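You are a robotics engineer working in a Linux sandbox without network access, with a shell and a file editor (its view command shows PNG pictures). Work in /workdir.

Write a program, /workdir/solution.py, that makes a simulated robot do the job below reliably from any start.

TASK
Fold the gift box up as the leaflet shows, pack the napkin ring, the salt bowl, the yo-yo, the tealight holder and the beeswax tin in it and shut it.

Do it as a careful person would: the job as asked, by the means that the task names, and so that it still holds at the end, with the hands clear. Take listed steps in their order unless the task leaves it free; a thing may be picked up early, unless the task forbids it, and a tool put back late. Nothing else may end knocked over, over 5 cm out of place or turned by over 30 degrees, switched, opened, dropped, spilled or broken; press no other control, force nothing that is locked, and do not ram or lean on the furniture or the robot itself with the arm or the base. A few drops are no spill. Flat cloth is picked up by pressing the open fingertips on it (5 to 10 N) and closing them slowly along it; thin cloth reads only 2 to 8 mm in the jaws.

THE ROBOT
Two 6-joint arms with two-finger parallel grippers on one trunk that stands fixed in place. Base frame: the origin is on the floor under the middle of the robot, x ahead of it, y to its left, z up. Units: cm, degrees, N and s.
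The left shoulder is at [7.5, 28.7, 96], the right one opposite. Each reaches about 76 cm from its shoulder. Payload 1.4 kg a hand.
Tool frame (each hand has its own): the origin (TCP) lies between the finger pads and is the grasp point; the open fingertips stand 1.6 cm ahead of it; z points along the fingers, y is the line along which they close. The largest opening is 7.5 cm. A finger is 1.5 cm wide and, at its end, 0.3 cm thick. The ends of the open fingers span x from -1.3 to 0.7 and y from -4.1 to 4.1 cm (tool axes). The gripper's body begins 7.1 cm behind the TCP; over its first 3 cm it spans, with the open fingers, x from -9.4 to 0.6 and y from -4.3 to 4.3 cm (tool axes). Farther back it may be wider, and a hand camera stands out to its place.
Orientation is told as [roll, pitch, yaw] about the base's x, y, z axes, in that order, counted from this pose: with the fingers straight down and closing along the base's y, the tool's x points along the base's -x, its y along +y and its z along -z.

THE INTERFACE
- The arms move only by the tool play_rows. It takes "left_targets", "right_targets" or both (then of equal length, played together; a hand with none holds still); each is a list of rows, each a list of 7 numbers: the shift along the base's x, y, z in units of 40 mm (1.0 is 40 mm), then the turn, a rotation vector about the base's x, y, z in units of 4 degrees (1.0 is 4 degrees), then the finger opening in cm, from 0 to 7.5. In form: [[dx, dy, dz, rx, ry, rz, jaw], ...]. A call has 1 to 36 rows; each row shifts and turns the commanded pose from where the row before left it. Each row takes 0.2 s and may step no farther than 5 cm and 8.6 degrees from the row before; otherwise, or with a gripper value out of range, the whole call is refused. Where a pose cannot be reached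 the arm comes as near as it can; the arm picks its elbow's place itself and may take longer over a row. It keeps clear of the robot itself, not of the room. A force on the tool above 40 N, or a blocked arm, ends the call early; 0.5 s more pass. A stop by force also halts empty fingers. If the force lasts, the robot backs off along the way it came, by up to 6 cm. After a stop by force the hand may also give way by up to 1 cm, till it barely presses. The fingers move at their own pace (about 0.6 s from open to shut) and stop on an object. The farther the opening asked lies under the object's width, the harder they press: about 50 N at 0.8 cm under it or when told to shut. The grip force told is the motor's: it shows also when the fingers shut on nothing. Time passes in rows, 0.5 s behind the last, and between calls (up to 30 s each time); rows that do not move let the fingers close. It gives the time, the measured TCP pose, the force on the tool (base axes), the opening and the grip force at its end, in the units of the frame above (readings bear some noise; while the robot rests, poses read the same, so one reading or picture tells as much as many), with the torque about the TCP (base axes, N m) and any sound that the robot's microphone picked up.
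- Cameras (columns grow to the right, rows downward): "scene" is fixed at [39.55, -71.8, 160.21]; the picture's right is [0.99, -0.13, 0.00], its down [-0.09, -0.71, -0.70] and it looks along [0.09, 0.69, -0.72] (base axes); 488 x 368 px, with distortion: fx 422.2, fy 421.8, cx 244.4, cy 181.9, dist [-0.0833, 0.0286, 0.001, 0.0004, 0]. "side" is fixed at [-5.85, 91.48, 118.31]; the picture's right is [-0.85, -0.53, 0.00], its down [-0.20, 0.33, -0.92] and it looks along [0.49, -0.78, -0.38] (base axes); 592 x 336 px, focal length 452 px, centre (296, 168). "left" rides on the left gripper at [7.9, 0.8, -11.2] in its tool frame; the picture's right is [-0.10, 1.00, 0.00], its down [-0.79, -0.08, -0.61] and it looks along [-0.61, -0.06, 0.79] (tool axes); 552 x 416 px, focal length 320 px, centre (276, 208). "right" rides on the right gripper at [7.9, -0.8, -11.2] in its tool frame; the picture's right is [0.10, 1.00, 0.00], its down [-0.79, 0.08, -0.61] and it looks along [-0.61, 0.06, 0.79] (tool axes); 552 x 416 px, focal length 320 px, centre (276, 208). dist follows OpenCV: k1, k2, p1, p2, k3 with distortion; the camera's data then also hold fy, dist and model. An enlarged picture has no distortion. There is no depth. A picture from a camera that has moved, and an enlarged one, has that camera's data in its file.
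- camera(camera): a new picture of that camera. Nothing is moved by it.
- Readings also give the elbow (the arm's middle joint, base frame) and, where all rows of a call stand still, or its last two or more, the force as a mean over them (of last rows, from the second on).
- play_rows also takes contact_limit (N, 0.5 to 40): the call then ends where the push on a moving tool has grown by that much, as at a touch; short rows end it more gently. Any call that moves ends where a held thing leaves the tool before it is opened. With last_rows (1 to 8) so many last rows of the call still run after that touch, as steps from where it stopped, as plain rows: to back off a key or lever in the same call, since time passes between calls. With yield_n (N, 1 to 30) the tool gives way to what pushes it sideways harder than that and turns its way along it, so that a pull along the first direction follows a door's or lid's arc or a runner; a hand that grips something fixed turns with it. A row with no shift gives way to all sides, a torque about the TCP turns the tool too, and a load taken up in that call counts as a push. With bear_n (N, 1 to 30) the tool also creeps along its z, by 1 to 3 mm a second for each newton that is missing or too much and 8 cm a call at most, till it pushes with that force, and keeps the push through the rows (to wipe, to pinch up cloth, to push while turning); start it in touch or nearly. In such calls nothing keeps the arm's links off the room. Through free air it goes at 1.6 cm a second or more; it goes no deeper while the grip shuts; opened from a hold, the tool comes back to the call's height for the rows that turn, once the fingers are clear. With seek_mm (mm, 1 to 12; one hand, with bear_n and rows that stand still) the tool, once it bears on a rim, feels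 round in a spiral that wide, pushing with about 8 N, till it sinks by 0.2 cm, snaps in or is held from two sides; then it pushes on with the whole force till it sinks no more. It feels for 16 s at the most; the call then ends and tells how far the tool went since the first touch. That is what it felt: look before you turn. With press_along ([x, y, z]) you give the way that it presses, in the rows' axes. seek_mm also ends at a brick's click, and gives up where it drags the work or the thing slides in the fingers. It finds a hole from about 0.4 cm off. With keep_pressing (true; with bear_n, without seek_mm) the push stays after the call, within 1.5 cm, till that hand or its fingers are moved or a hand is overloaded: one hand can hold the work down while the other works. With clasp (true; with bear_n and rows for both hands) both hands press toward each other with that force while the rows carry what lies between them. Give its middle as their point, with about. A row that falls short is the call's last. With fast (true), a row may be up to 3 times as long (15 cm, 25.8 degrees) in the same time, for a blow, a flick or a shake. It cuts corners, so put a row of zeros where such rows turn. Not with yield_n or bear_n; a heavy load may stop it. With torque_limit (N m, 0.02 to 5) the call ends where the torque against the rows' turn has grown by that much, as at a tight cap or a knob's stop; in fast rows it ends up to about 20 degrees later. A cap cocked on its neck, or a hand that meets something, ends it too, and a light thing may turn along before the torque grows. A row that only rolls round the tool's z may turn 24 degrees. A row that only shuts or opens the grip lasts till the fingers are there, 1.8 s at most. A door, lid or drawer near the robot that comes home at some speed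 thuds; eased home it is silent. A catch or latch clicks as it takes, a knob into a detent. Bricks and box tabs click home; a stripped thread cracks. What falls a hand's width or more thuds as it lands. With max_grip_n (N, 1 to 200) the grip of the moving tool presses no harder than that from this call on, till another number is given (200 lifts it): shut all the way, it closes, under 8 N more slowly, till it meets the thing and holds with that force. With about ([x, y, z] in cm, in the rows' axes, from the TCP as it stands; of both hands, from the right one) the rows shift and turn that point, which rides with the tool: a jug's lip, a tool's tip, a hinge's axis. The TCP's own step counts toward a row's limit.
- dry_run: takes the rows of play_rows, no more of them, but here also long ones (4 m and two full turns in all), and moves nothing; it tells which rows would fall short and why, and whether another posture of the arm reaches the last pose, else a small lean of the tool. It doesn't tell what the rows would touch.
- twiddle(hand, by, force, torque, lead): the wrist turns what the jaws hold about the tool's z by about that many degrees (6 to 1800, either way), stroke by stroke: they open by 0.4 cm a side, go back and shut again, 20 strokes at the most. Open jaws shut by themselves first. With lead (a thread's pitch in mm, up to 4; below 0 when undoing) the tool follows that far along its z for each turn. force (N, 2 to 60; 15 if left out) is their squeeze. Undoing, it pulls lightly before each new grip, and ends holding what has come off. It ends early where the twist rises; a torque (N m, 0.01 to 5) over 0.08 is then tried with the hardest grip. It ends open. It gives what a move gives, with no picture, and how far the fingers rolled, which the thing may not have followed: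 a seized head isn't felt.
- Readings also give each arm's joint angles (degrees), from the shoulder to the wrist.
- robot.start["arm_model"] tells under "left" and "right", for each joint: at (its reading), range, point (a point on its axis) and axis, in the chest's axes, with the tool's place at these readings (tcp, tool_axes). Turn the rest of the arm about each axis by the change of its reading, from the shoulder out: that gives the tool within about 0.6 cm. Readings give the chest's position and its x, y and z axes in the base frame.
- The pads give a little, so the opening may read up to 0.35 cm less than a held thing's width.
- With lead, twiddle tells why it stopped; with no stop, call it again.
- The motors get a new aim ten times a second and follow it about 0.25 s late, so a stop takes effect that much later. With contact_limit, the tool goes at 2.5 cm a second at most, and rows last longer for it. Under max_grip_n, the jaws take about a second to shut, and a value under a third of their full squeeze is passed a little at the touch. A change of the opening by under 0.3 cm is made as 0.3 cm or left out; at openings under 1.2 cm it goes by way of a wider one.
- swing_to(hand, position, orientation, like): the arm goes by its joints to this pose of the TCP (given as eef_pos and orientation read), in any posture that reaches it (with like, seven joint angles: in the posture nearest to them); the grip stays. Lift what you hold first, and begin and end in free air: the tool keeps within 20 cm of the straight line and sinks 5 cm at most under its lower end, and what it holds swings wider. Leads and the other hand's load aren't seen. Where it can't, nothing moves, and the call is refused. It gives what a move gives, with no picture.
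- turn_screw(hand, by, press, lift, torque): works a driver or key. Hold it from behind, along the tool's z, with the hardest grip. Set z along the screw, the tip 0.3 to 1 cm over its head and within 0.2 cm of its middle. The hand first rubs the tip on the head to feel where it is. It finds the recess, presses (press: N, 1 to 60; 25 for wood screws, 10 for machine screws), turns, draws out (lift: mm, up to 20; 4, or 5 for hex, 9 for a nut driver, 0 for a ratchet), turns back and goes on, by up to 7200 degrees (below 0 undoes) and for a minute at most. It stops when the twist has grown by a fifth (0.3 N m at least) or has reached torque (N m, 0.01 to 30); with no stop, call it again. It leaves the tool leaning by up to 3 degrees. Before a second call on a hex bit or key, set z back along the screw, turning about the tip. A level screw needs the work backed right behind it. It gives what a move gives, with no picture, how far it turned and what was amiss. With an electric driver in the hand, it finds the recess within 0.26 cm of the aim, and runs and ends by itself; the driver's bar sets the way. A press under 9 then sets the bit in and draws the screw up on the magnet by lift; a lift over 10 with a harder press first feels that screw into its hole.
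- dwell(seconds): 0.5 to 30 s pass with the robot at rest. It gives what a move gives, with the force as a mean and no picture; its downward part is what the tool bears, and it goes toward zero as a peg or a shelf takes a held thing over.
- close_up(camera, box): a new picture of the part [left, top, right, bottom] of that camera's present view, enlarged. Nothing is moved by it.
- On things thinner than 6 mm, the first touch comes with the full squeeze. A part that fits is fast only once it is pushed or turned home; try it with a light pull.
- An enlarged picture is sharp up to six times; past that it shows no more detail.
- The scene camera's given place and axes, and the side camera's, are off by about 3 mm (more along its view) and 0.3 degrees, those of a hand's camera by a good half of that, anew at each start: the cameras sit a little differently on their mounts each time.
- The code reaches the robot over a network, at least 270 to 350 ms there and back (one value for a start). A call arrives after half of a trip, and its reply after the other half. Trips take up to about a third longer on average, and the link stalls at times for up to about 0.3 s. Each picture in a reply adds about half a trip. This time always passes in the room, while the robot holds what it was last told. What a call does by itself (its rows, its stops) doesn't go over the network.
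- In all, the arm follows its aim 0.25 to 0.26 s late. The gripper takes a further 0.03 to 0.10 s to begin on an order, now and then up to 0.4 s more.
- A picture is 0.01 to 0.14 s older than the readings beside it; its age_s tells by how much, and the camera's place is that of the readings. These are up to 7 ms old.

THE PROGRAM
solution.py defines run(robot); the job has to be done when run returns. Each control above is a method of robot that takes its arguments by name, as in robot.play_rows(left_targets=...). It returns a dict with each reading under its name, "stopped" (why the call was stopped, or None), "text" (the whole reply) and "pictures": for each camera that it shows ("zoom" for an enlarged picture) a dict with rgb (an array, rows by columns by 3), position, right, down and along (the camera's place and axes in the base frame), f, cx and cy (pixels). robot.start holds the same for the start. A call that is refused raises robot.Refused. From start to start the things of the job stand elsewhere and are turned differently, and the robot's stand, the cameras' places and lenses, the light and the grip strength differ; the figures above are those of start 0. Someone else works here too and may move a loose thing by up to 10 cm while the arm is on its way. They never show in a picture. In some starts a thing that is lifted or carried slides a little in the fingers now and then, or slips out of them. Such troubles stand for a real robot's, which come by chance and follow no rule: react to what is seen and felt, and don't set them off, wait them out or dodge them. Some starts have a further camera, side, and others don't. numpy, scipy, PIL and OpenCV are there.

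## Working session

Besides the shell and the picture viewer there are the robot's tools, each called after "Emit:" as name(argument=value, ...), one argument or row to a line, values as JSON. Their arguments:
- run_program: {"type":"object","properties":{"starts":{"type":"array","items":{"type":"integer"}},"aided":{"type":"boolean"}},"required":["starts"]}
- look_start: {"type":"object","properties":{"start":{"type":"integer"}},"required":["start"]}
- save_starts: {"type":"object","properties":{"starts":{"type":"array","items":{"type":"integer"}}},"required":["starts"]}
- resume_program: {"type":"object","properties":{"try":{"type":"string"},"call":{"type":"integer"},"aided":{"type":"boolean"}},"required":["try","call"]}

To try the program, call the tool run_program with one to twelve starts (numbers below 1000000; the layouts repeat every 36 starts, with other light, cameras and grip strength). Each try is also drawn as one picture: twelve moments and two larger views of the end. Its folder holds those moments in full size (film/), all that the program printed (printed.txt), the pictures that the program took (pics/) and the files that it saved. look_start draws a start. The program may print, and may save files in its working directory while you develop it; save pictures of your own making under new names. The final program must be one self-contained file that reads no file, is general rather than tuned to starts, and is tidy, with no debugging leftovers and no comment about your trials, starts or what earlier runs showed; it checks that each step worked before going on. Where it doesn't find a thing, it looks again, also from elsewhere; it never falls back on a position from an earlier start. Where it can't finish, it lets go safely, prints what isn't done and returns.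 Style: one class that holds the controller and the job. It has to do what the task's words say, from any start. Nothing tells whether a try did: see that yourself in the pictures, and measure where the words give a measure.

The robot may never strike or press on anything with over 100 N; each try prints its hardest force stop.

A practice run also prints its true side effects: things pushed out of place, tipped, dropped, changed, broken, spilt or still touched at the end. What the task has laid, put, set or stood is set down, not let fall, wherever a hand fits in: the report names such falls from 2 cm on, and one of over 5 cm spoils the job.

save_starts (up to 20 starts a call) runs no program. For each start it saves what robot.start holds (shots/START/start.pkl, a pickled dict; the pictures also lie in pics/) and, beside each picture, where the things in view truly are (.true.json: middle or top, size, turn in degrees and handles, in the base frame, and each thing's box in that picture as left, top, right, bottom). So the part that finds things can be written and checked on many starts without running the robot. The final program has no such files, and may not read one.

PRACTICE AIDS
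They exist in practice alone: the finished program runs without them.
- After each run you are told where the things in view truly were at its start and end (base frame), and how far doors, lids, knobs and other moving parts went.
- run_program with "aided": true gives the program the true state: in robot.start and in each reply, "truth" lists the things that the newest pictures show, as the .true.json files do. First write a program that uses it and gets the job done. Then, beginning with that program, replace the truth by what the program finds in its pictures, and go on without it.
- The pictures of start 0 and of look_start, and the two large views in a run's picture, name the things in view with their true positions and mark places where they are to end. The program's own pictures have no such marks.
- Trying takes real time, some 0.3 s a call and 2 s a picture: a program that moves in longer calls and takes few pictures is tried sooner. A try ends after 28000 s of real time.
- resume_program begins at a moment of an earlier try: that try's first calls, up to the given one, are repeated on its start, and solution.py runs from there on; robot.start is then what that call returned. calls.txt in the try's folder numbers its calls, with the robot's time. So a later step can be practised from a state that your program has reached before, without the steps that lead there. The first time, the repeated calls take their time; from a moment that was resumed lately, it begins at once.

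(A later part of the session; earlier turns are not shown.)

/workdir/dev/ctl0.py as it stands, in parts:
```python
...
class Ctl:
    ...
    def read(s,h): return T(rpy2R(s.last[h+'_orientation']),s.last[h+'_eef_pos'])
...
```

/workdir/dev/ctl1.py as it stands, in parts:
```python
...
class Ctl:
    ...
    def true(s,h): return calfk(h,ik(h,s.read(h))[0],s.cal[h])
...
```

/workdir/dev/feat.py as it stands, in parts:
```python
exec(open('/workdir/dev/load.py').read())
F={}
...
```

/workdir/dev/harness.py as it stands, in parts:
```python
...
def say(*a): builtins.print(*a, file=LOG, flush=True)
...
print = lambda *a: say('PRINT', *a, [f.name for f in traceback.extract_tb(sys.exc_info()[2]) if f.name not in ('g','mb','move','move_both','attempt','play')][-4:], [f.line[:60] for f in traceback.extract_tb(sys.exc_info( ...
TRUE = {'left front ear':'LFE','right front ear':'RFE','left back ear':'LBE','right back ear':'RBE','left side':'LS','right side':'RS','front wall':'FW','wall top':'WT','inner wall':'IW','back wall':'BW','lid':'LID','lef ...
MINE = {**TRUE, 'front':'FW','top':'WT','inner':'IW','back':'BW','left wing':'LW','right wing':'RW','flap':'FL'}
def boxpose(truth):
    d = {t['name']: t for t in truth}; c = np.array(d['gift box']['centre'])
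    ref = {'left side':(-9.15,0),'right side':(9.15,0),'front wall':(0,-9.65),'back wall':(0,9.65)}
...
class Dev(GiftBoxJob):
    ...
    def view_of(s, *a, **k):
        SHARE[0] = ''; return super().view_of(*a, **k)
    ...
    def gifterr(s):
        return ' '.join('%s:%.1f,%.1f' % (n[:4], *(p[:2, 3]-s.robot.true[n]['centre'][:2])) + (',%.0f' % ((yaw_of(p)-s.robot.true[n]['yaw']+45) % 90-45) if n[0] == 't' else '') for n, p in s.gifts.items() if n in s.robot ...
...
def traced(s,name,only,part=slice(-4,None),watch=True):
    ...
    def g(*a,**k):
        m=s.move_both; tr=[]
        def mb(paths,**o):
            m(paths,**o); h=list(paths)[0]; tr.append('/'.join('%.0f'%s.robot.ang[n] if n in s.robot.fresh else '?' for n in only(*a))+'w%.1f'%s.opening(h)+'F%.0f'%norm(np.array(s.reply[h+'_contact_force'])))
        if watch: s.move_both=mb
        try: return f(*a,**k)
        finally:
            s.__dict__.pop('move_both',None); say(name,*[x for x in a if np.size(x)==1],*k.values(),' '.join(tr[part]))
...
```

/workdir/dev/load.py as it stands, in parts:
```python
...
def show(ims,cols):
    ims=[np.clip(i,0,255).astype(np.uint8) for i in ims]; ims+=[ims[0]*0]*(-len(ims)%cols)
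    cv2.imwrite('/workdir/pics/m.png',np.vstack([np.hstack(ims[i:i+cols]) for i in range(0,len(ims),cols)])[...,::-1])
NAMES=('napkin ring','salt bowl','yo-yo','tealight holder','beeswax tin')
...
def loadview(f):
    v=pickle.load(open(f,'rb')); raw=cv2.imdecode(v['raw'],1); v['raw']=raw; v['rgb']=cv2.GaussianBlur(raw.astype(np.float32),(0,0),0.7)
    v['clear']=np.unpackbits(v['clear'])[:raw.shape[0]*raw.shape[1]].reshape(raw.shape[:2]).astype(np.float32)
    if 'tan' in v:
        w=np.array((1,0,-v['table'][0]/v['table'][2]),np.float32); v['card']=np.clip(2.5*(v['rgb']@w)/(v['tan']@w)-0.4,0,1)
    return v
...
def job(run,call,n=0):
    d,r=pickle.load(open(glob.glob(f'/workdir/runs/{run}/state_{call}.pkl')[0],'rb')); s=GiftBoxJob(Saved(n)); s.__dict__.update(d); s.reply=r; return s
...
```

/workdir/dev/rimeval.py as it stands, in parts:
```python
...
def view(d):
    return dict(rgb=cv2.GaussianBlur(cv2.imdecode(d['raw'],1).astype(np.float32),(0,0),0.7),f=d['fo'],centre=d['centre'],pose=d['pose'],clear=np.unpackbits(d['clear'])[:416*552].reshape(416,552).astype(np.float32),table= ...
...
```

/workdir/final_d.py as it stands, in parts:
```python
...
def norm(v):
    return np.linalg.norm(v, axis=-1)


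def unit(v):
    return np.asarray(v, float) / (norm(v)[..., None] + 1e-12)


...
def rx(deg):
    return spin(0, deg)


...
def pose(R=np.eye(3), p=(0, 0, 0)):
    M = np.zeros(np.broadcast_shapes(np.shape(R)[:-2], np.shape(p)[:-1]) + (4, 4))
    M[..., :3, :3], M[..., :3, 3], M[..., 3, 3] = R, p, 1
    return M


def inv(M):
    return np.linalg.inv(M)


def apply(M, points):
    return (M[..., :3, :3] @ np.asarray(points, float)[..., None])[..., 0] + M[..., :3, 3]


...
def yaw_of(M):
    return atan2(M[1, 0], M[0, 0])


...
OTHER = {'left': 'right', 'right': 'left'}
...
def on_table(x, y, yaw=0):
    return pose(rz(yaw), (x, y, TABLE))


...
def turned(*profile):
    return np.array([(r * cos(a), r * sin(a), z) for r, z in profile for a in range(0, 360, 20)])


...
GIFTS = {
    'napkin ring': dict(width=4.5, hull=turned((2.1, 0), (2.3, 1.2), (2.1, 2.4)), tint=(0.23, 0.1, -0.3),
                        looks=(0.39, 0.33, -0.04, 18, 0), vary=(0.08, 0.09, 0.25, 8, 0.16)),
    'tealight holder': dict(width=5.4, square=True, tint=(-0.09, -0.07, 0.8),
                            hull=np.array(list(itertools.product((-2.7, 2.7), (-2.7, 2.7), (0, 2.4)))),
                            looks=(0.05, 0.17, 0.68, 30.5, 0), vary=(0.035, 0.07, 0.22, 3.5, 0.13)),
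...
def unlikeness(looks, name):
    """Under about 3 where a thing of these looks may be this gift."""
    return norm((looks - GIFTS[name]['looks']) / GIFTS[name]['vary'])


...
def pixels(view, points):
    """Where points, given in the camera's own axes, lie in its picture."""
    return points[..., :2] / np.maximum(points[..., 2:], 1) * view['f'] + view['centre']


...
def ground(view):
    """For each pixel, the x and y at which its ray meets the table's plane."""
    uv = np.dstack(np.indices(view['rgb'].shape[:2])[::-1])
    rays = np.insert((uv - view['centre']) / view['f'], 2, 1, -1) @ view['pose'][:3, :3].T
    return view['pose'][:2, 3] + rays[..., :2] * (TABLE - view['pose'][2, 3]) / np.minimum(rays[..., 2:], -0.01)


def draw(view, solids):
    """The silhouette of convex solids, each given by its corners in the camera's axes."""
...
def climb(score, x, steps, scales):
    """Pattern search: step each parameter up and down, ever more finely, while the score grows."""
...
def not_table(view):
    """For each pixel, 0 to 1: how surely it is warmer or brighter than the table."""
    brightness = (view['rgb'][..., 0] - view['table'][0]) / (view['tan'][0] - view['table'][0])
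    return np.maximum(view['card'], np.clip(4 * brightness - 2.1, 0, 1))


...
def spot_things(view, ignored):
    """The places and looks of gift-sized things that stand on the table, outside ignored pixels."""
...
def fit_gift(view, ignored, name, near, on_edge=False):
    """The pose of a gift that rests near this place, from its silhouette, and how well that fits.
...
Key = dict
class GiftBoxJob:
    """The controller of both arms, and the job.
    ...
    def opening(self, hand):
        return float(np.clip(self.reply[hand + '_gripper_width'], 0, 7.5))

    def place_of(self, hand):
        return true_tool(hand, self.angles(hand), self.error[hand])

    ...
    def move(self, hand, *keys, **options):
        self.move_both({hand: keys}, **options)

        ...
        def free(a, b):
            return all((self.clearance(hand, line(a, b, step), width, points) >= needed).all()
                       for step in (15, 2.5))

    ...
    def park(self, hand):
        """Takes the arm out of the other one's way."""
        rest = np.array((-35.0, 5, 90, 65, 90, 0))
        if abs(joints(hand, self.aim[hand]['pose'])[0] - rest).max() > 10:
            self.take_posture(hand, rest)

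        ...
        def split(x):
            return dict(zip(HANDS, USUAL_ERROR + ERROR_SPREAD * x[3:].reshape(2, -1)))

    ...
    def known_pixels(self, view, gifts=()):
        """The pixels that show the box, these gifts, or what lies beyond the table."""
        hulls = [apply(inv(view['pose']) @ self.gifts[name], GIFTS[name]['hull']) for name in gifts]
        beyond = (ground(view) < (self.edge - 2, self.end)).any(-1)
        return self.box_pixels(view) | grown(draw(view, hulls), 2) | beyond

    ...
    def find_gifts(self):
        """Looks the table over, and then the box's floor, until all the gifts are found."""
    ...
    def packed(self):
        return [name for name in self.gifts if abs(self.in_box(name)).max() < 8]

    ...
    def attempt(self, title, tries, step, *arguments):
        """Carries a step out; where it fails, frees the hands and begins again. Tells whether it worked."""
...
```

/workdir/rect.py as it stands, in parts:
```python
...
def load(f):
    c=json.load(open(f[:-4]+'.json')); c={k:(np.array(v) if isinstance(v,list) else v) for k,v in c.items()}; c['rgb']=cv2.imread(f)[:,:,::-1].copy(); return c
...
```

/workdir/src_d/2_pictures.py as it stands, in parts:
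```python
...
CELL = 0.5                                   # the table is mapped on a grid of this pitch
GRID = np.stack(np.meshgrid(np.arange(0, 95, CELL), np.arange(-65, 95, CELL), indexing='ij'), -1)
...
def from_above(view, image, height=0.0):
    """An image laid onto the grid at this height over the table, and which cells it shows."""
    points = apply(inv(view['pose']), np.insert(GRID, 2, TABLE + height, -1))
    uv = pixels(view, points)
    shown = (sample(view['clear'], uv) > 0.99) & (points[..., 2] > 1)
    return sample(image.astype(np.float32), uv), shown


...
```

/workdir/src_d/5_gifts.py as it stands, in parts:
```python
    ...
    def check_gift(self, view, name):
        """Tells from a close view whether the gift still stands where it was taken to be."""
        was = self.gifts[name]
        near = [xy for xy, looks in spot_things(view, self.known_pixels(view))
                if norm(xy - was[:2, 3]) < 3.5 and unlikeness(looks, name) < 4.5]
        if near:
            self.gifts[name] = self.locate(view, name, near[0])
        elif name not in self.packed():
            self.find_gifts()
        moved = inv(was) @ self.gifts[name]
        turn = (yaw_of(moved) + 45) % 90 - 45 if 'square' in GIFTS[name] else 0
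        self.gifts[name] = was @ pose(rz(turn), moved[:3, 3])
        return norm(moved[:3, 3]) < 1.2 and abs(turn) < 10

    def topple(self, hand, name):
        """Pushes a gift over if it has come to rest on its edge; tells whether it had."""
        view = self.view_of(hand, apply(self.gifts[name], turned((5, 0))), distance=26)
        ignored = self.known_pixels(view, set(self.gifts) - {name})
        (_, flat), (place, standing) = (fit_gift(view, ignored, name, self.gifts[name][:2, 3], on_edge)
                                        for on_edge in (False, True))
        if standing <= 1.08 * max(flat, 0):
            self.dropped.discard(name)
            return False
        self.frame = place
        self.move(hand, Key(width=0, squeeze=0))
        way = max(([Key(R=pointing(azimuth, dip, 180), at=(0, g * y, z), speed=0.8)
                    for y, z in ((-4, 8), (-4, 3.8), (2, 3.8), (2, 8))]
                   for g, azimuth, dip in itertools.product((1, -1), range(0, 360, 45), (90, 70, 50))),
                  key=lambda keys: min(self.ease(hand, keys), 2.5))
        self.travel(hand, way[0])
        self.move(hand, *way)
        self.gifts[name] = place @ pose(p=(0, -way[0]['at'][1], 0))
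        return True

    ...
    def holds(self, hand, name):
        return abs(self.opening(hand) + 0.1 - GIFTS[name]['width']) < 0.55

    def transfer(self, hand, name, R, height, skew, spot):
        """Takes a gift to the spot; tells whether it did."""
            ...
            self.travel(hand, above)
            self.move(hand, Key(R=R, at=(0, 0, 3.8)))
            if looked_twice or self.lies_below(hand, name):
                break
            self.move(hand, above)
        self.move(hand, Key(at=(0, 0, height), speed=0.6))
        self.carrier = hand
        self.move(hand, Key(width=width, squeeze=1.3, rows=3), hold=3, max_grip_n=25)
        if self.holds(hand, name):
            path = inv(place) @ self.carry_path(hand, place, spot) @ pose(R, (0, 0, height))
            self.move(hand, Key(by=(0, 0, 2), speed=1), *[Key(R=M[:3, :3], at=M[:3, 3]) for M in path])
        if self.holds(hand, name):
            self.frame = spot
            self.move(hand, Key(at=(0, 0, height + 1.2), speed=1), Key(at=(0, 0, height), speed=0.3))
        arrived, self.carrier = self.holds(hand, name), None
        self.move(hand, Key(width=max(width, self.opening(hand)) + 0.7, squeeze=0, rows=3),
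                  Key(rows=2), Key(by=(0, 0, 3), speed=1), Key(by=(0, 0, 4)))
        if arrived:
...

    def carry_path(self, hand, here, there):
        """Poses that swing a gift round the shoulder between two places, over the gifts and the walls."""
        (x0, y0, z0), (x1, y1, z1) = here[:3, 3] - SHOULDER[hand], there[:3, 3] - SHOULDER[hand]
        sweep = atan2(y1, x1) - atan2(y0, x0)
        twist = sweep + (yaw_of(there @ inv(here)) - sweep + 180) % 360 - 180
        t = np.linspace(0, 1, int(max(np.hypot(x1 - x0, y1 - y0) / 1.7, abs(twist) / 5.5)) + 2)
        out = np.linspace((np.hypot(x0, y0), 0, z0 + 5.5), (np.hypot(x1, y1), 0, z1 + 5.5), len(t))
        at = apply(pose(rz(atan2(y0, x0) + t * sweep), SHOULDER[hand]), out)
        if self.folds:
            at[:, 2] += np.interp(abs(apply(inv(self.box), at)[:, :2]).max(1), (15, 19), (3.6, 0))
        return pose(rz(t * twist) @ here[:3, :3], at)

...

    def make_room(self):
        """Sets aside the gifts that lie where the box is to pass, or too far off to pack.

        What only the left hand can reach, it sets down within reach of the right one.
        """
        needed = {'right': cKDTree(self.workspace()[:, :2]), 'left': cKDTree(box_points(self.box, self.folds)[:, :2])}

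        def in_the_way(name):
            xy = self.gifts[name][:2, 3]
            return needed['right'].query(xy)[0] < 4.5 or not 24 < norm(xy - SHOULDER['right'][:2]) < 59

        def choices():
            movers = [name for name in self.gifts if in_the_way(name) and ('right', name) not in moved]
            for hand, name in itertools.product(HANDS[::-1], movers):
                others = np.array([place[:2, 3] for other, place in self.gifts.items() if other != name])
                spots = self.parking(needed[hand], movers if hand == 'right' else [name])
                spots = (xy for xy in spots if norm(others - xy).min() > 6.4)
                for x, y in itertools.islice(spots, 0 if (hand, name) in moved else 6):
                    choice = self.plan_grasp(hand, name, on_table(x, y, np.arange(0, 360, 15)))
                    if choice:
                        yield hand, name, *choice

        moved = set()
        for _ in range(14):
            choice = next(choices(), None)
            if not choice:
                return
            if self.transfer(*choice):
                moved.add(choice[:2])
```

```bash
cd /workdir && sed -n '/^def not_table/,$p' src/2_pictures.py; cat dev/load.py
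```

```text
def not_table(view):
    """For each pixel, 0 to 1: how surely it is warmer or brighter than the table."""
    brightness = (view['rgb'][..., 0] - view['table'][0]) / (view['tan'][0] - view['table'][0])
    return np.maximum(view['card'], np.clip(4 * brightness - 2.1, 0, 1))


def table_edge(views, ignored, axis, least, most):
    """Where the table begins along x or y, within these limits.

    It is bluer than the floor beside it, and either brighter or darker, as the light falls.
    """
    contrast, count = 0, 20
    for view, mask in zip(views, ignored):
        _, green, blue = np.log((view['rgb'] + 1) / view['table']).transpose(2, 0, 1)
        cues = np.dstack([np.minimum(green - blue, 0.25) / 0.05, green / 0.3])
        plan, shown = from_above({**view, 'clear': view['clear'] * ~mask}, cues)
        plan = np.where(shown[..., None], plan, np.nan).swapaxes(0, axis)
        steps = np.clip(np.roll(plan, 1, 0) - np.roll(plan, -1, 0), -1, 1)
        tint, brightness = np.nansum(steps, 1).T
        contrast, count = contrast + tint + 0.6 * abs(brightness), count + np.isfinite(steps[..., 0]).sum(1)
    places = np.unique(GRID[..., axis])
    return places[np.argmax(ndimage.gaussian_filter(contrast / count * (places > least) * (places < most), 1))]


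def spot_things(view, ignored):
    """The places and looks of gift-sized things that stand on the table, outside ignored pixels."""
    things, shown = from_above(view, not_table(view) * ~ignored, 1.4)
    colours = from_above(view, view['rgb'], 1.4)[0]
    things = (things > 0.5) & shown
    green = np.diff(np.log((colours + 1) / view['table']), 2)[..., 0] < -0.2
    gaps = ndimage.label(~things)[0]
    depth = CELL * ndimage.distance_transform_edt(things | (np.bincount(gaps.ravel())[gaps] < 50))
    depth = ndimage.gaussian_filter(depth, 0.8) * (abs(GRID - (46, 5)) < (32, 60)).all(-1)
    found = []
    for i, j in np.argwhere((depth == ndimage.maximum_filter(depth, 11)) & (abs(depth - 2.4) < 1)):
        away = norm(GRID - GRID[i, j])
        around = abs(away - 5) < 0.7
        if shown[away < 2.4].all() and shown[away < 3.6].mean() > 0.85 and shown[around].mean() > 0.55:
            colour = np.log(colours[things & (away < 2.6)].mean(0) / view['table'])
            area = np.sum(things & (away < 3.2)) * CELL**2
            found.append((GRID[i, j], np.r_[-np.diff(colour), colour[1], area, (things | green)[around & shown].mean()]))
    return found


def fit_gift(view, ignored, name, near, on_edge=False):
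    """The pose of a gift that rests near this place, from its silhouette, and how well that fits.

    A gift on its edge has its axis along y.
    """
    weight = (not_table(view) - 0.5) * view['clear'] * ~ignored
    gift = GIFTS[name]
    hull = apply(pose(rx(90), (0, 1.2, gift['width'] / 2)), gift['hull']) if on_edge else gift['hull']

    def cover(x):
        return weight[draw(view, [apply(inv(view['pose']) @ on_table(*x), hull)]) > 0].sum()

    turns = on_edge or 'square' in gift
    x = max((np.r_[near, yaw] for yaw in range(0, 180, 10 if turns else 180)), key=cover)
    x = climb(cover, x, np.array((1, 1, 12 * turns)), (0.5, 0.2, 0.07))
    return on_table(*x), cover(x)


def fit_rim(view, box, name, gifts):
    """The pose of a gift on the box's floor, from its rim's contrast and tint; None if none shows.

    It is sought away from the other gifts, and a fainter rim will do where it is taken to be.
    """
    gift, span = GIFTS[name], np.arange(-7, 7.1, 0.25)
    square = 'square' in gift
    x, y, yaw = np.array(list(itertools.product(span, span, range(0, 90, 10 if square else 90)))).T
    places = box @ pose(rz(yaw), np.stack([x, y, np.full_like(x, THICKNESS)], -1))
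    rim = turned((1, 0))
    rim = rim / abs(rim).max(1, keepdims=True) if square else rim
    to_camera = (inv(view['pose']) @ places)[:, None]

    def step(inside, outside):
        inner, outer = (sample(np.log(view['rgb'] + 10), pixels(view, apply(to_camera, rim * radius + (0, 0, 1.6))))
                        for radius in (gift['width'] / 2 - inside, gift['width'] / 2 + outside))
        return inner - outer

    contrast = np.percentile(norm(step(0.2, 0.25)), (15, 30, 45), axis=1).mean(0) / (0.65 if square else 0.31)
    tints, weights = step(0.35, 0.4) @ ((1, 0, 0), (-1, 1, 1), (0, -1, 0)), np.array((1, 1, 0.06))
    likeness = np.maximum(1 - norm((tints - gift['tint']) * weights) / norm(gift['tint'] * weights), 0)
    score = np.sqrt(contrast * likeness.mean(1))
    for other, place in gifts.items():
        away = norm(places[:, :3, 3] - place[:3, 3])
        score += 0.12 * (away < 1) if other == name else -9 * (away < 3.5)
    return places[np.argmax(score)] if score.max() > 0.56 else None
import pickle,json,glob,time,sys
exec(''.join(open(f).read() for f in sorted(glob.glob('/workdir/src/[1-8]*.py'))))
np.set_printoptions(precision=2,suppress=True,linewidth=200)
class Saved:
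    Refused=KeyError
    def __init__(s,n): s.start=pickle.load(open(f'/workdir/shots/{n%36}/start.pkl','rb'))
    def camera(s,camera): return s.start
def truth(n): return {t['name']:t for f in glob.glob(f'/workdir/shots/{n%36}/pics/*.true.json') for t in json.load(open(f))['things']}
def show(ims,cols):
    ims=[np.clip(i,0,255).astype(np.uint8) for i in ims]; ims+=[ims[0]*0]*(-len(ims)%cols)
    cv2.imwrite('/workdir/pics/m.png',np.vstack([np.hstack(ims[i:i+cols]) for i in range(0,len(ims),cols)])[...,::-1])
NAMES=('napkin ring','salt bowl','yo-yo','tealight holder','beeswax tin')

_h=open('/workdir/dev/harness.py').read(); exec(_h[_h.index('TRUE ='):_h.index('class Spy')])
def loadview(f):
    v=pickle.load(open(f,'rb')); raw=cv2.imdecode(v['raw'],1); v['raw']=raw; v['rgb']=cv2.GaussianBlur(raw.astype(np.float32),(0,0),0.7)
    v['clear']=np.unpackbits(v['clear'])[:raw.shape[0]*raw.shape[1]].reshape(raw.shape[:2]).astype(np.float32)
    if 'tan' in v:
        w=np.array((1,0,-v['table'][0]/v['table'][2]),np.float32); v['card']=np.clip(2.5*(v['rgb']@w)/(v['tan']@w)-0.4,0,1)
    return v
def views(run,*ns): return [loadview(f) for f in sorted(glob.glob(f'/workdir/runs/{run}/view_*.pkl')) if not ns or int(f[-7:-4]) in ns]
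def job(run,call,n=0):
    d,r=pickle.load(open(glob.glob(f'/workdir/runs/{run}/state_{call}.pkl')[0],'rb')); s=GiftBoxJob(Saved(n)); s.__dict__.update(d); s.reply=r; return s
def mjob(n,call):
    d,r=pickle.load(open(f'/tmp/mock/{n}/state_{call}.pkl','rb')); s=GiftBoxJob(Saved(n)); s.__dict__.update(d); s.reply=r; return s
```

```bash
cd /workdir && sed -n '/below 146/,/== making room/p' runs/130_start5004/log.txt | cut -c1-200; cat > dev/h1.py <<'EOF'
exec(open('/workdir/dev/load.py').read())
fs=sorted(glob.glob('/workdir/runs/130_start5004/view_*.pkl'),key=lambda f:int(f.split('_')[-1][:-4]))
ims=[]
for f in fs:
    n=int(f.split('_')[-1][:-4])
    if n<140 or n>640: continue
    v=loadview(f); t=[t for t in v['truth'] or [] if t['name']=='beeswax tin']
    p=np.array((55,-30.4,76)); c=apply(inv(v['pose']),p); u=pixels(v,c)
    if c[2]>0 and 40<u[0]<510 and 40<u[1]<380 and v['clear'][int(u[1]),int(u[0])]:
        k=int(v['f']*9/c[2]); im=cv2.getRectSubPix(v['raw'],(2*k,2*k),tuple(map(float,u))); im=cv2.resize(im,(250,250),interpolation=cv2.INTER_CUBIC); cv2.putText(im,str(n),(5,20),0,.6,(255,255,255),2); ims.append(im)
print(len(ims)); show(ims[:20],5)
for f in fs:
    n=int(f.split('_')[-1][:-4])
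    if n in (146,161): v=loadview(f); print(n,{k:g[:2,3] for k,g in v['gifts'].items()},[(t['name'],t['centre'],t.get('tilt')) for t in v['truth'] if t['name'] in NAMES])
EOF
python3 dev/h1.py
```

```text
 below 146 bees True dip80 off0.1 lat0.0
transfer right beeswax tin 0.6 0 w4.9F1 w4.9F5 w4.8F11
== making room call 151 t 329 cpu 16
11
146 {'napkin ring': array([ 46.5, -27.5]), 'tealight holder': array([ 56.3 , -19.37]), 'yo-yo': array([58.63, -5.86]), 'salt bowl': array([ 62.5, -25. ]), 'beeswax tin': array([ 34.  , -21.63])} [('napkin ring', [45.6, -28.0, 75.2], 0), ('salt bowl', [61.4, -25.3, 75.2], 0), ('yo-yo', [57.9, -6.2, 75.2], 0), ('tealight holder', [51.8, -26.6, 75.2], 0), ('beeswax tin', [33.1, -21.8, 75.0], 0)]
161 {'napkin ring': array([ 46.5, -27.5]), 'tealight holder': array([ 56.3 , -19.37]), 'yo-yo': array([58.63, -5.86]), 'salt bowl': array([ 62.5, -25. ]), 'beeswax tin': array([ 55., -29.])} [('napkin ring', [45.6, -28.0, 75.2], 0), ('salt bowl', [61.4, -25.3, 75.2], 0), ('yo-yo', [57.9, -6.2, 75.2], 0), ('tealight holder', [51.9, -26.6, 75.2], 0), ('beeswax tin', [54.0, -30.0, 76.5], 52)]
```

View /workdir/pics/m.png

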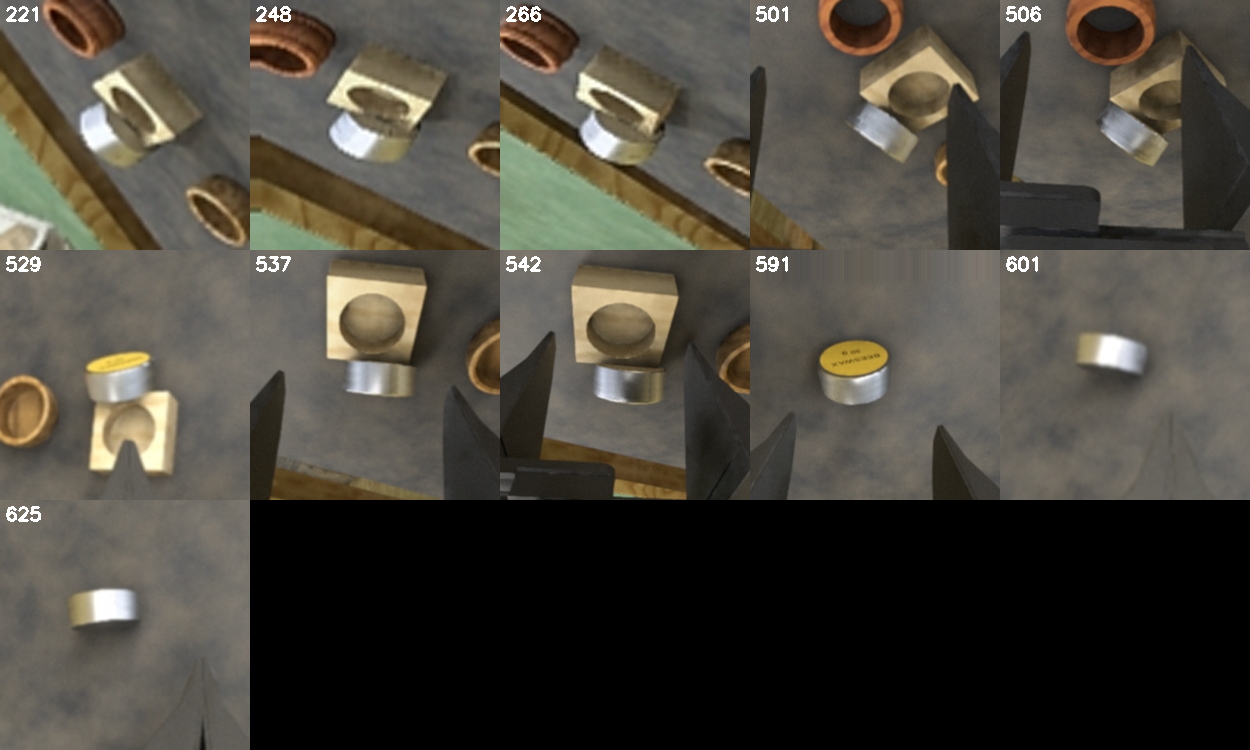

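```bash
cd /workdir && grep -E -B3 -A3 'STOP (206|224)' runs/130_start5004/log.txt | cut -c1-230; sed -n 144,152p runs/130_start5004/calls.txt; echo; cat runs/1[12]*_start*/log.txt runs/130*/log.txt 2>/dev/null | grep '^transfer' | grep -E 'w[45]\.[0-9]F[0-9]+ w[45]\.[0-9]F[0-9]+ w[45]\.[0-9]F[0-9]+$' | sed 's/.*F//' | sort -n | uniq -c | tr '\n' ';'; echo; grep -h 'arm was blocked' runs/1[0-3]*_start*/log.txt | grep '^   >' | sed 's/.*blocked//' | cut -c1-70 | sort | uniq -c
```

```text
stroke 1 left -1 0 46 11 76w7.5F3
 look 204 l 1.00 (45.1,23.0,-30) err1.0,0.5,-0.2 RS=79/76
   > 206 stopped in row 12 (left hand): the arm was blocked (hand on something outside); the commanded pose is now the measured one
STOP 206 ['raise_sides', 'stroke', 'touch_down'] stopped in row 12 (left hand): the arm was blocked (hand on  l[ 1 -1  1]p[  0   0 -21]
stroke -1 left 1 0 30 18 0w7.5F1
   > resync left
 look 212 l 1.00 (44.8,22.9,-30) err0.7,0.3,-0.2 LS=-1/0
--
 look 221 l 0.96 (44.3,23.2,-30) err0.8,0.4,-0.1 LS=6/6
HIGH 223 ['raise_sides', 'stroke', 'touch_down'] l[-1 -1 27]p[  0   0 -21]
   > 224 stopped in row 5 (left hand): the arm was blocked (hand on something outside); the commanded pose is now the measured one
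STOP 224 ['<module>', 'raise_sides', 'stroke'] stopped in row 5 (left hand): the arm was blocked (hand on s l[3 0 2]p[  0   0 -21]
stroke -1 left 1 0 30 18 6w7.5F27
   > resync left
 look 230 l 1.00 (44.5,23.2,-30) err0.7,0.4,-0.2 LS=8/8
144 311.6 s play_rows
145 313.6 s dwell
146 313.9 s camera
147 316.2 s play_rows
148 319.0 s play_rows
149 323.4 s play_rows
150 326.0 s play_rows
151 328.9 s play_rows
152 333.4 s play_rows

     31 0;    246 1;    102 2;     25 3;     21 4;     12 5;      4 6;      4 7;      1 10;      1 11;
     18  (hand on something outside); the commanded pose is now the measured o
      5 ; the commanded pose is now the measured one
```

```bash
cd /workdir && cat > dev/h2.py <<'EOF'
exec(open('/workdir/dev/load.py').read())
s=job('130_start5004',493)
ims=[]
for n in (501,506,529,537,542,591,601,625):
    v=loadview(f'/workdir/runs/130_start5004/view_{n}.pkl'); s.gifts=dict(v['gifts']); s.gifts.setdefault('beeswax tin',on_table(55,-29)); name='beeswax tin'
    ign=s.known_pixels(v,set(s.gifts)-{name})
    r=[fit_gift(v,ign,name,np.array((55,-29.)),e) for e in (False,True)]
    sp=[(xy,round(unlikeness(l,name),1)) for xy,l in spot_things(v,s.known_pixels(v)) if norm(xy-(55,-29))<4]
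    print(n,[(p[:2,3],round(yaw_of(p)),round(c)) for p,c in r],sp)
    c=apply(inv(v['pose']),np.array((55,-30.4,76))); u=pixels(v,c); k=int(v['f']*9/c[2])
    for im in (v['raw'],np.dstack([not_table(v)*255*~ign]*3).astype(np.uint8)): ims.append(cv2.resize(cv2.getRectSubPix(im,(2*k,2*k),tuple(map(float,u))),(160,160)))
show(ims,8)
EOF
python3 dev/h2.py
```

```text
501 [(array([ 51.93, -27.07]), 0, 1131), (array([ 53.23, -28.8 ]), -2, 273)] [(array([ 52.5, -27.5]), np.float64(2.9))]
506 [(array([ 52.13, -27.57]), 0, 859), (array([ 54.5 , -28.86]), 130, 137)] []
529 [(array([ 55.5, -29.8]), 0, 356), (array([ 55. , -29.7]), 44, 399)] [(array([ 56., -30.]), np.float64(1.7))]
537 [(array([ 55.23, -30.  ]), 0, 410), (array([ 54.93, -28.8 ]), 9, 425)] [(array([ 53. , -26.5]), np.float64(3.4))]
542 [(array([ 54.  , -27.67]), 0, 35), (array([ 55.4, -29. ]), 140, 199)] [(array([ 53. , -26.5]), np.float64(3.7))]
591 [(array([ 56.43, -30.07]), 0, 1304), (array([ 55.07, -30.2 ]), 70, 437)] []
601 [(array([ 57.5, -31.2]), 0, 41), (array([ 56.7, -30.5]), 38, 194)] []
625 [(array([ 57.2, -31.2]), 0, 109), (array([ 55.6, -29.3]), 176, -27)] []
```

```bash
cd /workdir && cat > dev/h3.py <<'EOF'
exec(open('/workdir/dev/load.py').read())
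def fit2(view, ignored, name, near, on_edge=False):
    weight = (not_table(view) - 0.5) * view['clear'] * ~ignored
    gift = GIFTS[name]; hull=gift['hull']
    if on_edge: hull = apply(pose(rx(90), (0, 1.1, gift['width'] / 2)), np.r_[hull, hull*(1,1,0)])
    def cover(x):
        return weight[draw(view, [apply(inv(view['pose']) @ on_table(*x), hull)]) > 0].sum()
    turns = on_edge or 'square' in gift
    x = max((np.r_[near, yaw] for yaw in range(0, 180, 10 if turns else 180)), key=cover)
    x = climb(cover, x, np.array((1, 1, 12 * turns)), (0.5, 0.2, 0.07))
    return on_table(*x), cover(x)
s=job('130_start5004',493); name='beeswax tin'; ims=[]
fs=sorted(glob.glob('/workdir/runs/130_start5004/view_*.pkl'),key=lambda f:int(f.split('_')[-1][:-4]))
for f in fs:
    n=int(f.split('_')[-1][:-4])
    if n<560: continue
    v=loadview(f); s.gifts=dict(v['gifts']); s.gifts.setdefault(name,on_table(55,-29))
    p=np.array((56.3,-30.6,76)); c=apply(inv(v['pose']),p); u=pixels(v,c)
    if not (c[2]>0 and 50<u[0]<500 and 50<u[1]<370 and v['clear'][int(u[1]),int(u[0])]): continue
    ign=s.known_pixels(v,set(s.gifts)-{name}); near=np.array((55,-29.))
    table=np.median(v['rgb'][(norm(ground(v)-near)<8)&(v['clear']>0)&~ign],0); v.update(table=table,tan=float(sys.argv[1])*table)
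    r=[fit2(v,ign,name,near,e) for e in (False,True)]
    d=unit(p-v['pose'][:3,3])
    print(n,'dip%.0f d%.0f'%(np.degrees(np.arcsin(-d[2])),norm(c)),[(p[:2,3].round(1),round(yaw_of(p)),round(c)) for p,c in r])
    k=int(v['f']*7/c[2])
    for im in (v['raw'],np.dstack([not_table(v)*255*~ign]*3).astype(np.uint8)): ims.append(cv2.resize(cv2.getRectSubPix(im,(2*k,2*k),tuple(map(float,u))),(120,120)))
show(ims[:60],10)
print([t for t in v['truth'] if t['name']==name])
EOF
python3 dev/h3.py 1.25
```

```text
591 dip65 d20 [(array([ 56.4, -29.9]), 0, 2187), (array([ 56.5, -30.3]), 151, 1882)]
601 dip54 d45 [(array([ 57.5, -31.2]), 0, 78), (array([ 56.8, -31.3]), 6, 183)]
625 dip63 d32 [(array([ 57., -31.]), 0, 158), (array([ 56.6, -31. ]), -170, 336)]
660 dip47 d41 [(array([ 58.1, -29.9]), 0, 115), (array([ 57.4, -30.1]), -160, 274)]
672 dip43 d38 [(array([ 58.1, -32.6]), 0, 251), (array([ 56.5, -31.5]), 142, -117)]
711 dip53 d45 [(array([ 57.3, -31.9]), 0, 88), (array([ 56.7, -31.5]), -178, 122)]
726 dip61 d26 [(array([ 57.2, -30.3]), 0, 837), (array([ 56.8, -30.4]), -163, 1036)]
772 dip42 d48 [(array([ 58.2, -31. ]), 0, 155), (array([ 58. , -30.6]), 174, 173)]
775 dip49 d40 [(array([ 58.1, -30. ]), 0, 272), (array([ 57.4, -30.2]), 36, 451)]
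806 dip59 d19 [(array([ 58.1, -31.4]), 0, 590), (array([ 57.4, -31. ]), -174, 859)]
816 dip52 d37 [(array([ 57.8, -31.5]), 0, 126), (array([ 57. , -31.5]), 178, 209)]
881 dip57 d41 [(array([ 57.3, -30.5]), 0, 111), (array([ 56.9, -30.5]), -173, 212)]
887 dip46 d43 [(array([ 57.7, -31.8]), 0, 156), (array([ 56.8, -30.7]), -174, 207)]
893 dip43 d44 [(array([ 58.8, -30.8]), 0, 134), (array([ 57.5, -30.7]), -172, 267)]
923 dip65 d51 [(array([ 57.1, -30.7]), 0, 69), (array([ 57. , -30.7]), -172, 149)]
929 dip60 d36 [(array([ 57.6, -30.6]), 0, 180), (array([ 57. , -30.5]), -164, 459)]
981 dip47 d45 [(array([ 58.8, -30.1]), 0, 84), (array([ 58.2, -30.3]), -166, 174)]
987 dip54 d44 [(array([ 57.7, -30.8]), 0, 111), (array([ 56.8, -30.8]), -174, 219)]
1031 dip57 d47 [(array([ 58.2, -30.6]), 0, 80), (array([ 57.3, -30.3]), -159, 232)]
1034 dip41 d50 [(array([ 59. , -32.7]), 0, 62), (array([ 58.5, -32.5]), -164, 59)]
1081 dip51 d39 [(array([ 57.7, -31.9]), 0, 148), (array([ 57.3, -31. ]), 178, 178)]
1096 dip52 d34 [(array([ 57.7, -31.5]), 0, 208), (array([ 57.2, -31.2]), 174, 138)]
1122 dip46 d41 [(array([ 58.8, -30.8]), 0, 110), (array([ 58. , -30.7]), -174, 189)]
1186 dip48 d54 [(array([ 59. , -30.5]), 0, 72), (array([ 57.9, -30.6]), 18, 169)]
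1195 dip45 d41 [(array([ 58.3, -31.4]), 0, 142), (array([ 57.8, -31.5]), -180, 127)]
1207 dip53 d29 [(array([ 57.9, -31. ]), 0, 263), (array([ 57.6, -30.7]), -176, 357)]
1229 dip43 d47 [(array([ 58.5, -30.7]), 0, 104), (array([ 57.8, -31. ]), 11, 224)]
1244 dip58 d33 [(array([ 57.8, -31.2]), 0, 182), (array([ 57.4, -31. ]), -176, 281)]
1259 dip67 d22 [(array([ 57.2, -31. ]), 0, 460), (array([ 57. , -30.8]), -167, 879)]
1293 dip54 d39 [(array([ 57.2, -31. ]), 0, 144), (array([ 56.6, -31. ]), -172, 280)]
1305 dip47 d30 [(array([ 58.7, -30. ]), 0, 183), (array([ 57.8, -30. ]), -160, 446)]
[{'name': 'beeswax tin', 'centre': [55.6, -30.8, 76.5], 'size': [5.0, 5.0, 2.0], 'yaw': 25.0, 'tilt': 84, 'foot_top_z': [73.2, 79.7]}]
```

View /workdir/pics/m.png

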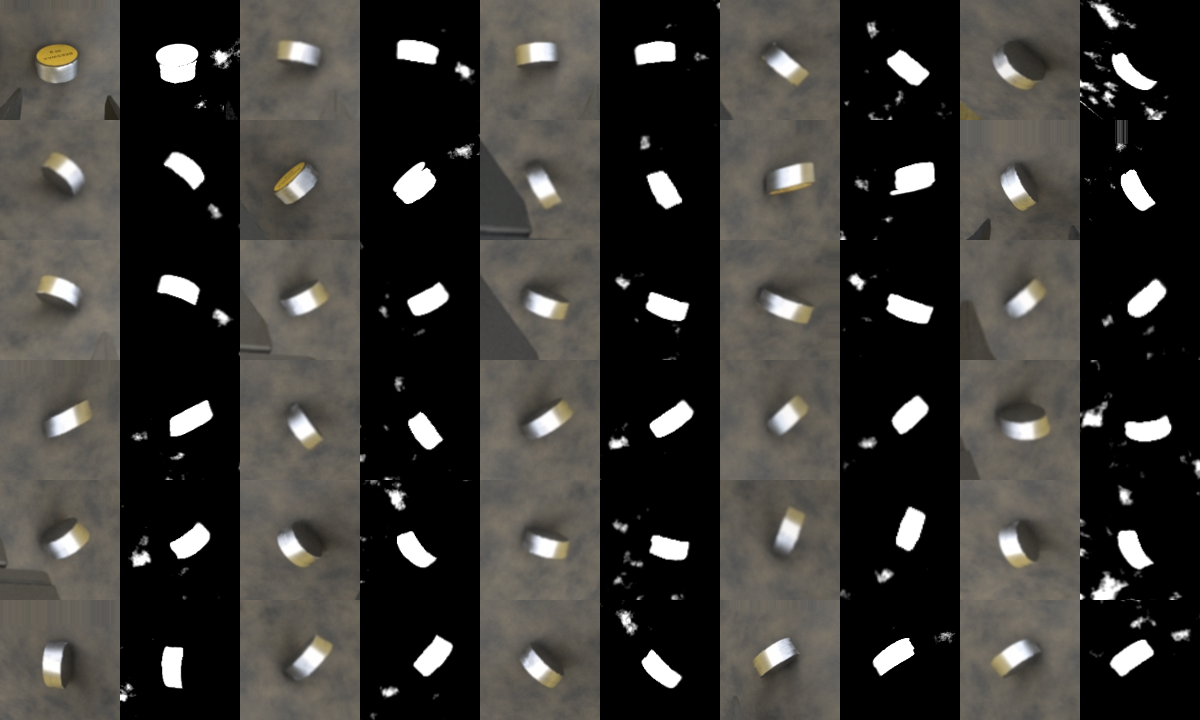

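```bash
cd /workdir && grep -E '^transfer.*w[45]\.[0-9]F[0-9]+ w[45]\.[0-9]F[0-9]+ w[45]\.[0-9]F([6-9]|1[0-9])$' runs/1[12]*_start*/log.txt runs/130*/log.txt | cut -c1-140
python3 - <<'EOF'
import re
p='/workdir/src/5_gifts.py'; s=open(p).read()
old=s[s.index("        if self.holds(hand, name):\n            path = inv(place)"):s.index("    def carry_path(")]
new='''        for here, there in ((place, spot), (spot, place)):
            if self.carry(hand, name, here, there, pose(R, (0, 0, height))):
                break
        held, self.carrier = self.holds(hand, name), None
        self.move(hand, Key(width=max(width, self.opening(hand)) + 0.7, squeeze=0, rows=3),
                  Key(rows=2), Key(by=(0, 0, 3), speed=1), Key(by=(0, 0, 4)))
        if not held:
            self.dropped.add(name)
        elif there is spot:
            self.gifts[name] = spot
        else:
            self.find_gifts()
        return held and there is spot

    def carry(self, hand, name, here, there, grip):
        """Carries a gift over and lowers it for as long as it is held; tells whether nothing stood in the way."""
        if self.holds(hand, name):
            path = inv(here) @ self.carry_path(hand, here, there) @ grip
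            self.move(hand, Key(by=(0, 0, 2), speed=1), *[Key(R=M[:3, :3], at=M[:3, 3]) for M in path])
        if self.holds(hand, name):
            self.frame = there
            self.move(hand, Key(at=grip[:3, 3] + (0, 0, 1.2), speed=1), Key(at=grip[:3, 3], speed=0.3))
        return self.place_of(hand)[2, 3] < self.aim[hand]['pose'][2, 3] + 1.2

'''
s=s.replace(old,new)
s=s.replace('''        elif name not in self.packed():
            self.find_gifts()
''','''        elif name not in self.packed():
            self.topple(view['camera'], name)
            self.find_gifts()
''')
s=s.replace('''        ignored = self.known_pixels(view, set(self.gifts) - {name})
        (_, flat), (place, standing) = (fit_gift(view, ignored, name, self.gifts[name][:2, 3], on_edge)
                                        for on_edge in (False, True))
''','''        ignored, xy = self.known_pixels(view, set(self.gifts) - {name}), self.gifts[name][:2, 3]
        view['table'] = np.median(view['rgb'][norm(ground(view) - xy) < 8], 0)
        view['tan'] = 1.3 * view['table']
        (_, flat), (place, standing) = (fit_gift(view, ignored, name, xy, on_edge) for on_edge in (False, True))
''')
s=s.replace('''        moved = set()
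        for _ in range(14):
            choice = next(choices(), None)
            if not choice:
                return
            if self.transfer(*choice):
                moved.add(choice[:2])
''','''        moved, doubted = set(), set()
        for _ in range(16):
            choice = next(choices(), None)
            if not choice:
                return
            if choice[:2] not in doubted and not self.is_bare(choice[0], choice[-1]):
                doubted.add(choice[:2])
                self.find_gifts()
            elif self.transfer(*choice):
                moved.add(choice[:2])
''')
s=s.replace('''    def make_room(self):''','''    def is_bare(self, hand, spot):
        """Tells from a close look whether a spot of the table is still free."""
        self.park(OTHER[hand])
        self.move(hand, Key(width=0, squeeze=0))
        view = self.view_of(hand, apply(spot, turned((6, 0))), distance=30)
        things, shown = from_above(view, not_table(view) * ~self.known_pixels(view, self.gifts), 1.4)
        return np.sum((things * shown)[norm(GRID - spot[:2, 3]) < 3.6]) * CELL**2 < 1.5

    def make_room(self):''')
open(p,'w').write(s)
p='/workdir/src/2_pictures.py'; s=open(p).read()
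s=s.replace('''    hull = apply(pose(rx(90), (0, 1.2, gift['width'] / 2)), gift['hull']) if on_edge else gift['hull']
''','''    hull = gift['hull']
    if on_edge:
        hull = apply(pose(rx(90), (0, 1.15, gift['width'] / 2)), np.r_[hull, hull * (0.8, 0.8, 0)])
''')
open(p,'w').write(s)
EOF
sed -n '/^def ground/,/^def table_and_card/p' src/2_pictures.py | head -50
cat >> dev/harness.py <<'EOF'
_carry = GiftBoxJob.carry
def carry(s, hand, name, *a):
    ok = _carry(s, hand, name, *a)
    say(' carry', s.robot.n, name[:4], ok, 'up%.2f' % (s.place_of(hand)[2, 3] - s.aim[hand]['pose'][2, 3]), 'F', s.reply[hand + '_contact_force'], 'w', s.opening(hand)); return ok
Dev.carry = carry
_bare = GiftBoxJob.is_bare
def is_bare(s, hand, spot):
    ok = _bare(s, hand, spot); say(' bare', s.robot.n, spot[:2, 3], ok); return ok
Dev.is_bare = is_bare
EOF
cat > dev/g6.py <<'EOF'
def experiment(robot):
    s=Dev(robot)
    if VAR=='feel': s.is_bare=lambda *a: True
    traced(s,'transfer',lambda *a:[],slice(-4,-1))
    s.attempt('making room',4,s.make_room)
    s.view_of('right',np.array([p[:3,3] for p in s.gifts.values()]),distance=45)
    say('gifts',s.gifterr(),[(n[:4],t['centre'],t['tilt']) for n,t in s.robot.true.items() if n in GIFTS])
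VAR='feel'
EOF
python3 mk2.py g6 130_start5004 122
```

```text
runs/115_start5/log.txt:transfer right salt bowl 0.6 0 w5.2F1 w5.2F6 w5.2F6
runs/117_start24/log.txt:transfer right tealight holder 0.6 0 w5.4F2 w5.4F4 w5.4F7
runs/118_start29/log.txt:transfer right salt bowl 0.6 0 w5.2F2 w5.2F2 w5.2F6
runs/118_start29/log.txt:transfer right beeswax tin 0.6 0 w4.9F1 w4.9F3 w4.8F10
runs/118_start31/log.txt:transfer right yo-yo 0.6 0 w5.0F0 w5.0F2 w5.0F6
runs/118_start64/log.txt:transfer right beeswax tin 0.6 0 w4.9F1 w4.9F1 w4.9F7
runs/124_start1018/log.txt:transfer right tealight holder 0.6 0 w5.4F1 w5.4F2 w5.4F7
runs/127_start29/log.txt:transfer right tealight holder 0.6 0 w5.4F1 w5.4F5 w5.4F6
runs/127_start4032/log.txt:transfer right tealight holder 0.6 0 w5.3F2 w5.3F2 w5.4F7
runs/130_start5004/log.txt:transfer right beeswax tin 0.6 0 w4.9F1 w4.9F5 w4.8F11
def ground(view):
    """For each pixel, the x and y at which its ray meets the table's plane."""
    uv = np.dstack(np.indices(view['rgb'].shape[:2])[::-1])
    rays = np.insert((uv - view['centre']) / view['f'], 2, 1, -1) @ view['pose'][:3, :3].T
    return view['pose'][:2, 3] + rays[..., :2] * (TABLE - view['pose'][2, 3]) / np.minimum(rays[..., 2:], -0.01)


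def draw(view, solids):
    """The silhouette of convex solids, each given by its corners in the camera's axes."""
    mask = np.zeros(view['rgb'].shape[:2], np.uint8)
    for corners in solids:
        hull = cv2.convexHull(np.round(pixels(view, corners) * 16).astype(np.int32))
        cv2.fillConvexPoly(mask, hull, 1, cv2.LINE_8, 4)
    return mask


def draw_box(view, poses):
    corners = apply((inv(view['pose']) @ poses)[CORNER_PANEL], CORNERS)
    return draw(view, [corners[CORNER_PANEL == k] for k in range(len(PANELS))])


def grown(mask, radius):
    disc = cv2.getStructuringElement(cv2.MORPH_ELLIPSE, (2 * radius + 1,) * 2)
    return cv2.dilate(mask.astype(np.uint8), disc) > 0


def climb(score, x, steps, scales):
    """Pattern search: step each parameter up and down, ever more finely, while the score grows."""
    best = score(x)
    for scale in scales:
        better = True
        while better:
            better = False
            for i, way in itertools.product(np.flatnonzero(steps), (1, -1)):
                trial = x.copy()
                trial[i] += way * scale * steps[i]
                value = score(trial)
                if value > best:
                    best, x, better = value, trial, True
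    return x


def match_outline(view, poses, reach):
    """Looks across the model's outline for the card's true edge, up to reach pixels away.

    Gives the edge points for which one was found (panel, place on the panel, normal in the picture,
    place found in the picture) and the panels of all that were looked for.
    """
    to_camera = (inv(view['pose']) @ poses)[EDGE_PANEL]
    low, high = EDGES[:, :3], EDGES[:, :3] + (0, 0, THICKNESS)
```

Emit:
resume_program(
  try="130_start5004",
  call=122,
  aided=true,
)

```text
start 5004: the program ran to its end; ended at 408 s after 64 calls; force stops 0; side effects: none; picture: runs/131_start5004/film.png
truly, at the start (base frame, cm): gift box middle [45.5, 22.0, 74.1], turned -27.0 degrees; napkin ring middle [45.6, -28.0, 75.2], turned -80.0 degrees; gift box inside top [45.6, 22.1, 74.3], turned -27.0 degrees; salt bowl middle [46.6, -5.3, 75.2], turned -37.0 degrees; yo-yo middle [57.9, -6.2, 75.2], turned -117.0 degrees; tealight holder middle [55.3, -19.6, 75.2], turned 21.0 degrees; beeswax tin middle [33.1, -21.8, 75.0], turned 81.0 degrees; gift box inner wall middle [37.6, 6.2, 74.1], turned to 0.0 degrees (shut 90.0, open 0.0); gift box wall top middle [38.8, 8.6, 74.1], turned to -0.0 degrees (shut 90.0, open 0.0); gift box front wall middle [40.1, 11.1, 74.1], turned to -0.0 degrees (shut 90.0, open 0.0); gift box left front ear middle [29.7, 16.2, 74.1], turned to -0.0 degrees (shut 90.0, open 0.0); gift box right front ear middle [50.4, 5.8, 74.1], turned to -0.0 degrees (shut 90.0, open 0.0); gift box left side middle [35.2, 27.2, 74.1], turned to 0.0 degrees (shut 90.0, open 0.0); gift box right side middle [55.9, 16.7, 74.1], turned to 0.0 degrees (shut 90.0, open 0.0); gift box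 back wall middle [51.0, 32.8, 74.1], turned to -0.0 degrees (shut 90.0, open 0.0); gift box left back ear middle [40.6, 38.0, 74.1], turned to 0.0 degrees (shut 90.0, open 0.0)
truly, at the end (base frame, cm): gift box middle [45.5, 22.0, 74.1], turned -27.0 degrees; napkin ring middle [45.6, -28.0, 75.2], turned -80.0 degrees; gift box inside top [45.6, 22.1, 74.3], turned -27.0 degrees; salt bowl middle [61.4, -25.3, 75.2], turned -66.0 degrees; yo-yo middle [57.9, -6.2, 75.2], turned -117.0 degrees; tealight holder middle [51.9, -26.6, 75.2], turned 19.0 degrees; beeswax tin middle [52.6, -15.1, 75.0], turned 80.0 degrees; gift box right front ear middle [50.4, 5.8, 74.1], turned to -0.0 degrees (shut 90.0, open 0.0); gift box left back ear middle [40.6, 38.0, 74.1], turned to 0.0 degrees (shut 90.0, open 0.0); gift box left lid wing middle [46.9, 48.2, 74.1], turned to 0.0 degrees (shut 90.0, open 0.0); gift box inner wall middle [37.6, 6.2, 74.1], turned to 0.0 degrees (shut 90.0, open 0.0); gift box wall top middle [38.8, 8.6, 74.1], turned to -0.0 degrees (shut 90.0, open 0.0); gift box left side middle [35.2, 27.2, 74.1], turned to 0.0 degrees (shut 90.0, open 0.0); gift box front wall middle [40.1, 11.1, 74.1], turned to -0.0 degrees (shut 90.0, open 0.0); gift box lid middle [56.2, 43.2, 74.1], turned to 0.0 degrees (shut 90.0, open 0.0); gift box back wall middle [51.0, 32.8, 74.1], turned to -0.0 degrees (shut 90.0, open 0.0)
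truly, parts that move: gift box inner wall turns from 90 (shut) to 0 (open) degrees: 0 at the start, 0 to 0 on the way, 0 at the end; gift box wall top turns from 90 (shut) to 0 (open) degrees: -0 at the start, -0 to -0 on the way, -0 at the end; gift box front wall turns from 90 (shut) to 0 (open) degrees: -0 at the start, -0 to -0 on the way, -0 at the end; gift box left front ear turns from 90 (shut) to 0 (open) degrees: -0 at the start, -0 to -0 on the way, -0 at the end; gift box right front ear turns from 90 (shut) to 0 (open) degrees: -0 at the start, -0 to -0 on the way, -0 at the end; gift box left side turns from 90 (shut) to 0 (open) degrees: 0 at the start, 0 to 0 on the way, 0 at the end; gift box right side turns from 90 (shut) to 0 (open) degrees: 0 at the start, 0 to 0 on the way, 0 at the end; gift box back wall turns from 90 (shut) to 0 (open) degrees: -0 at the start, -0 to -0 on the way, -0 at the end
```

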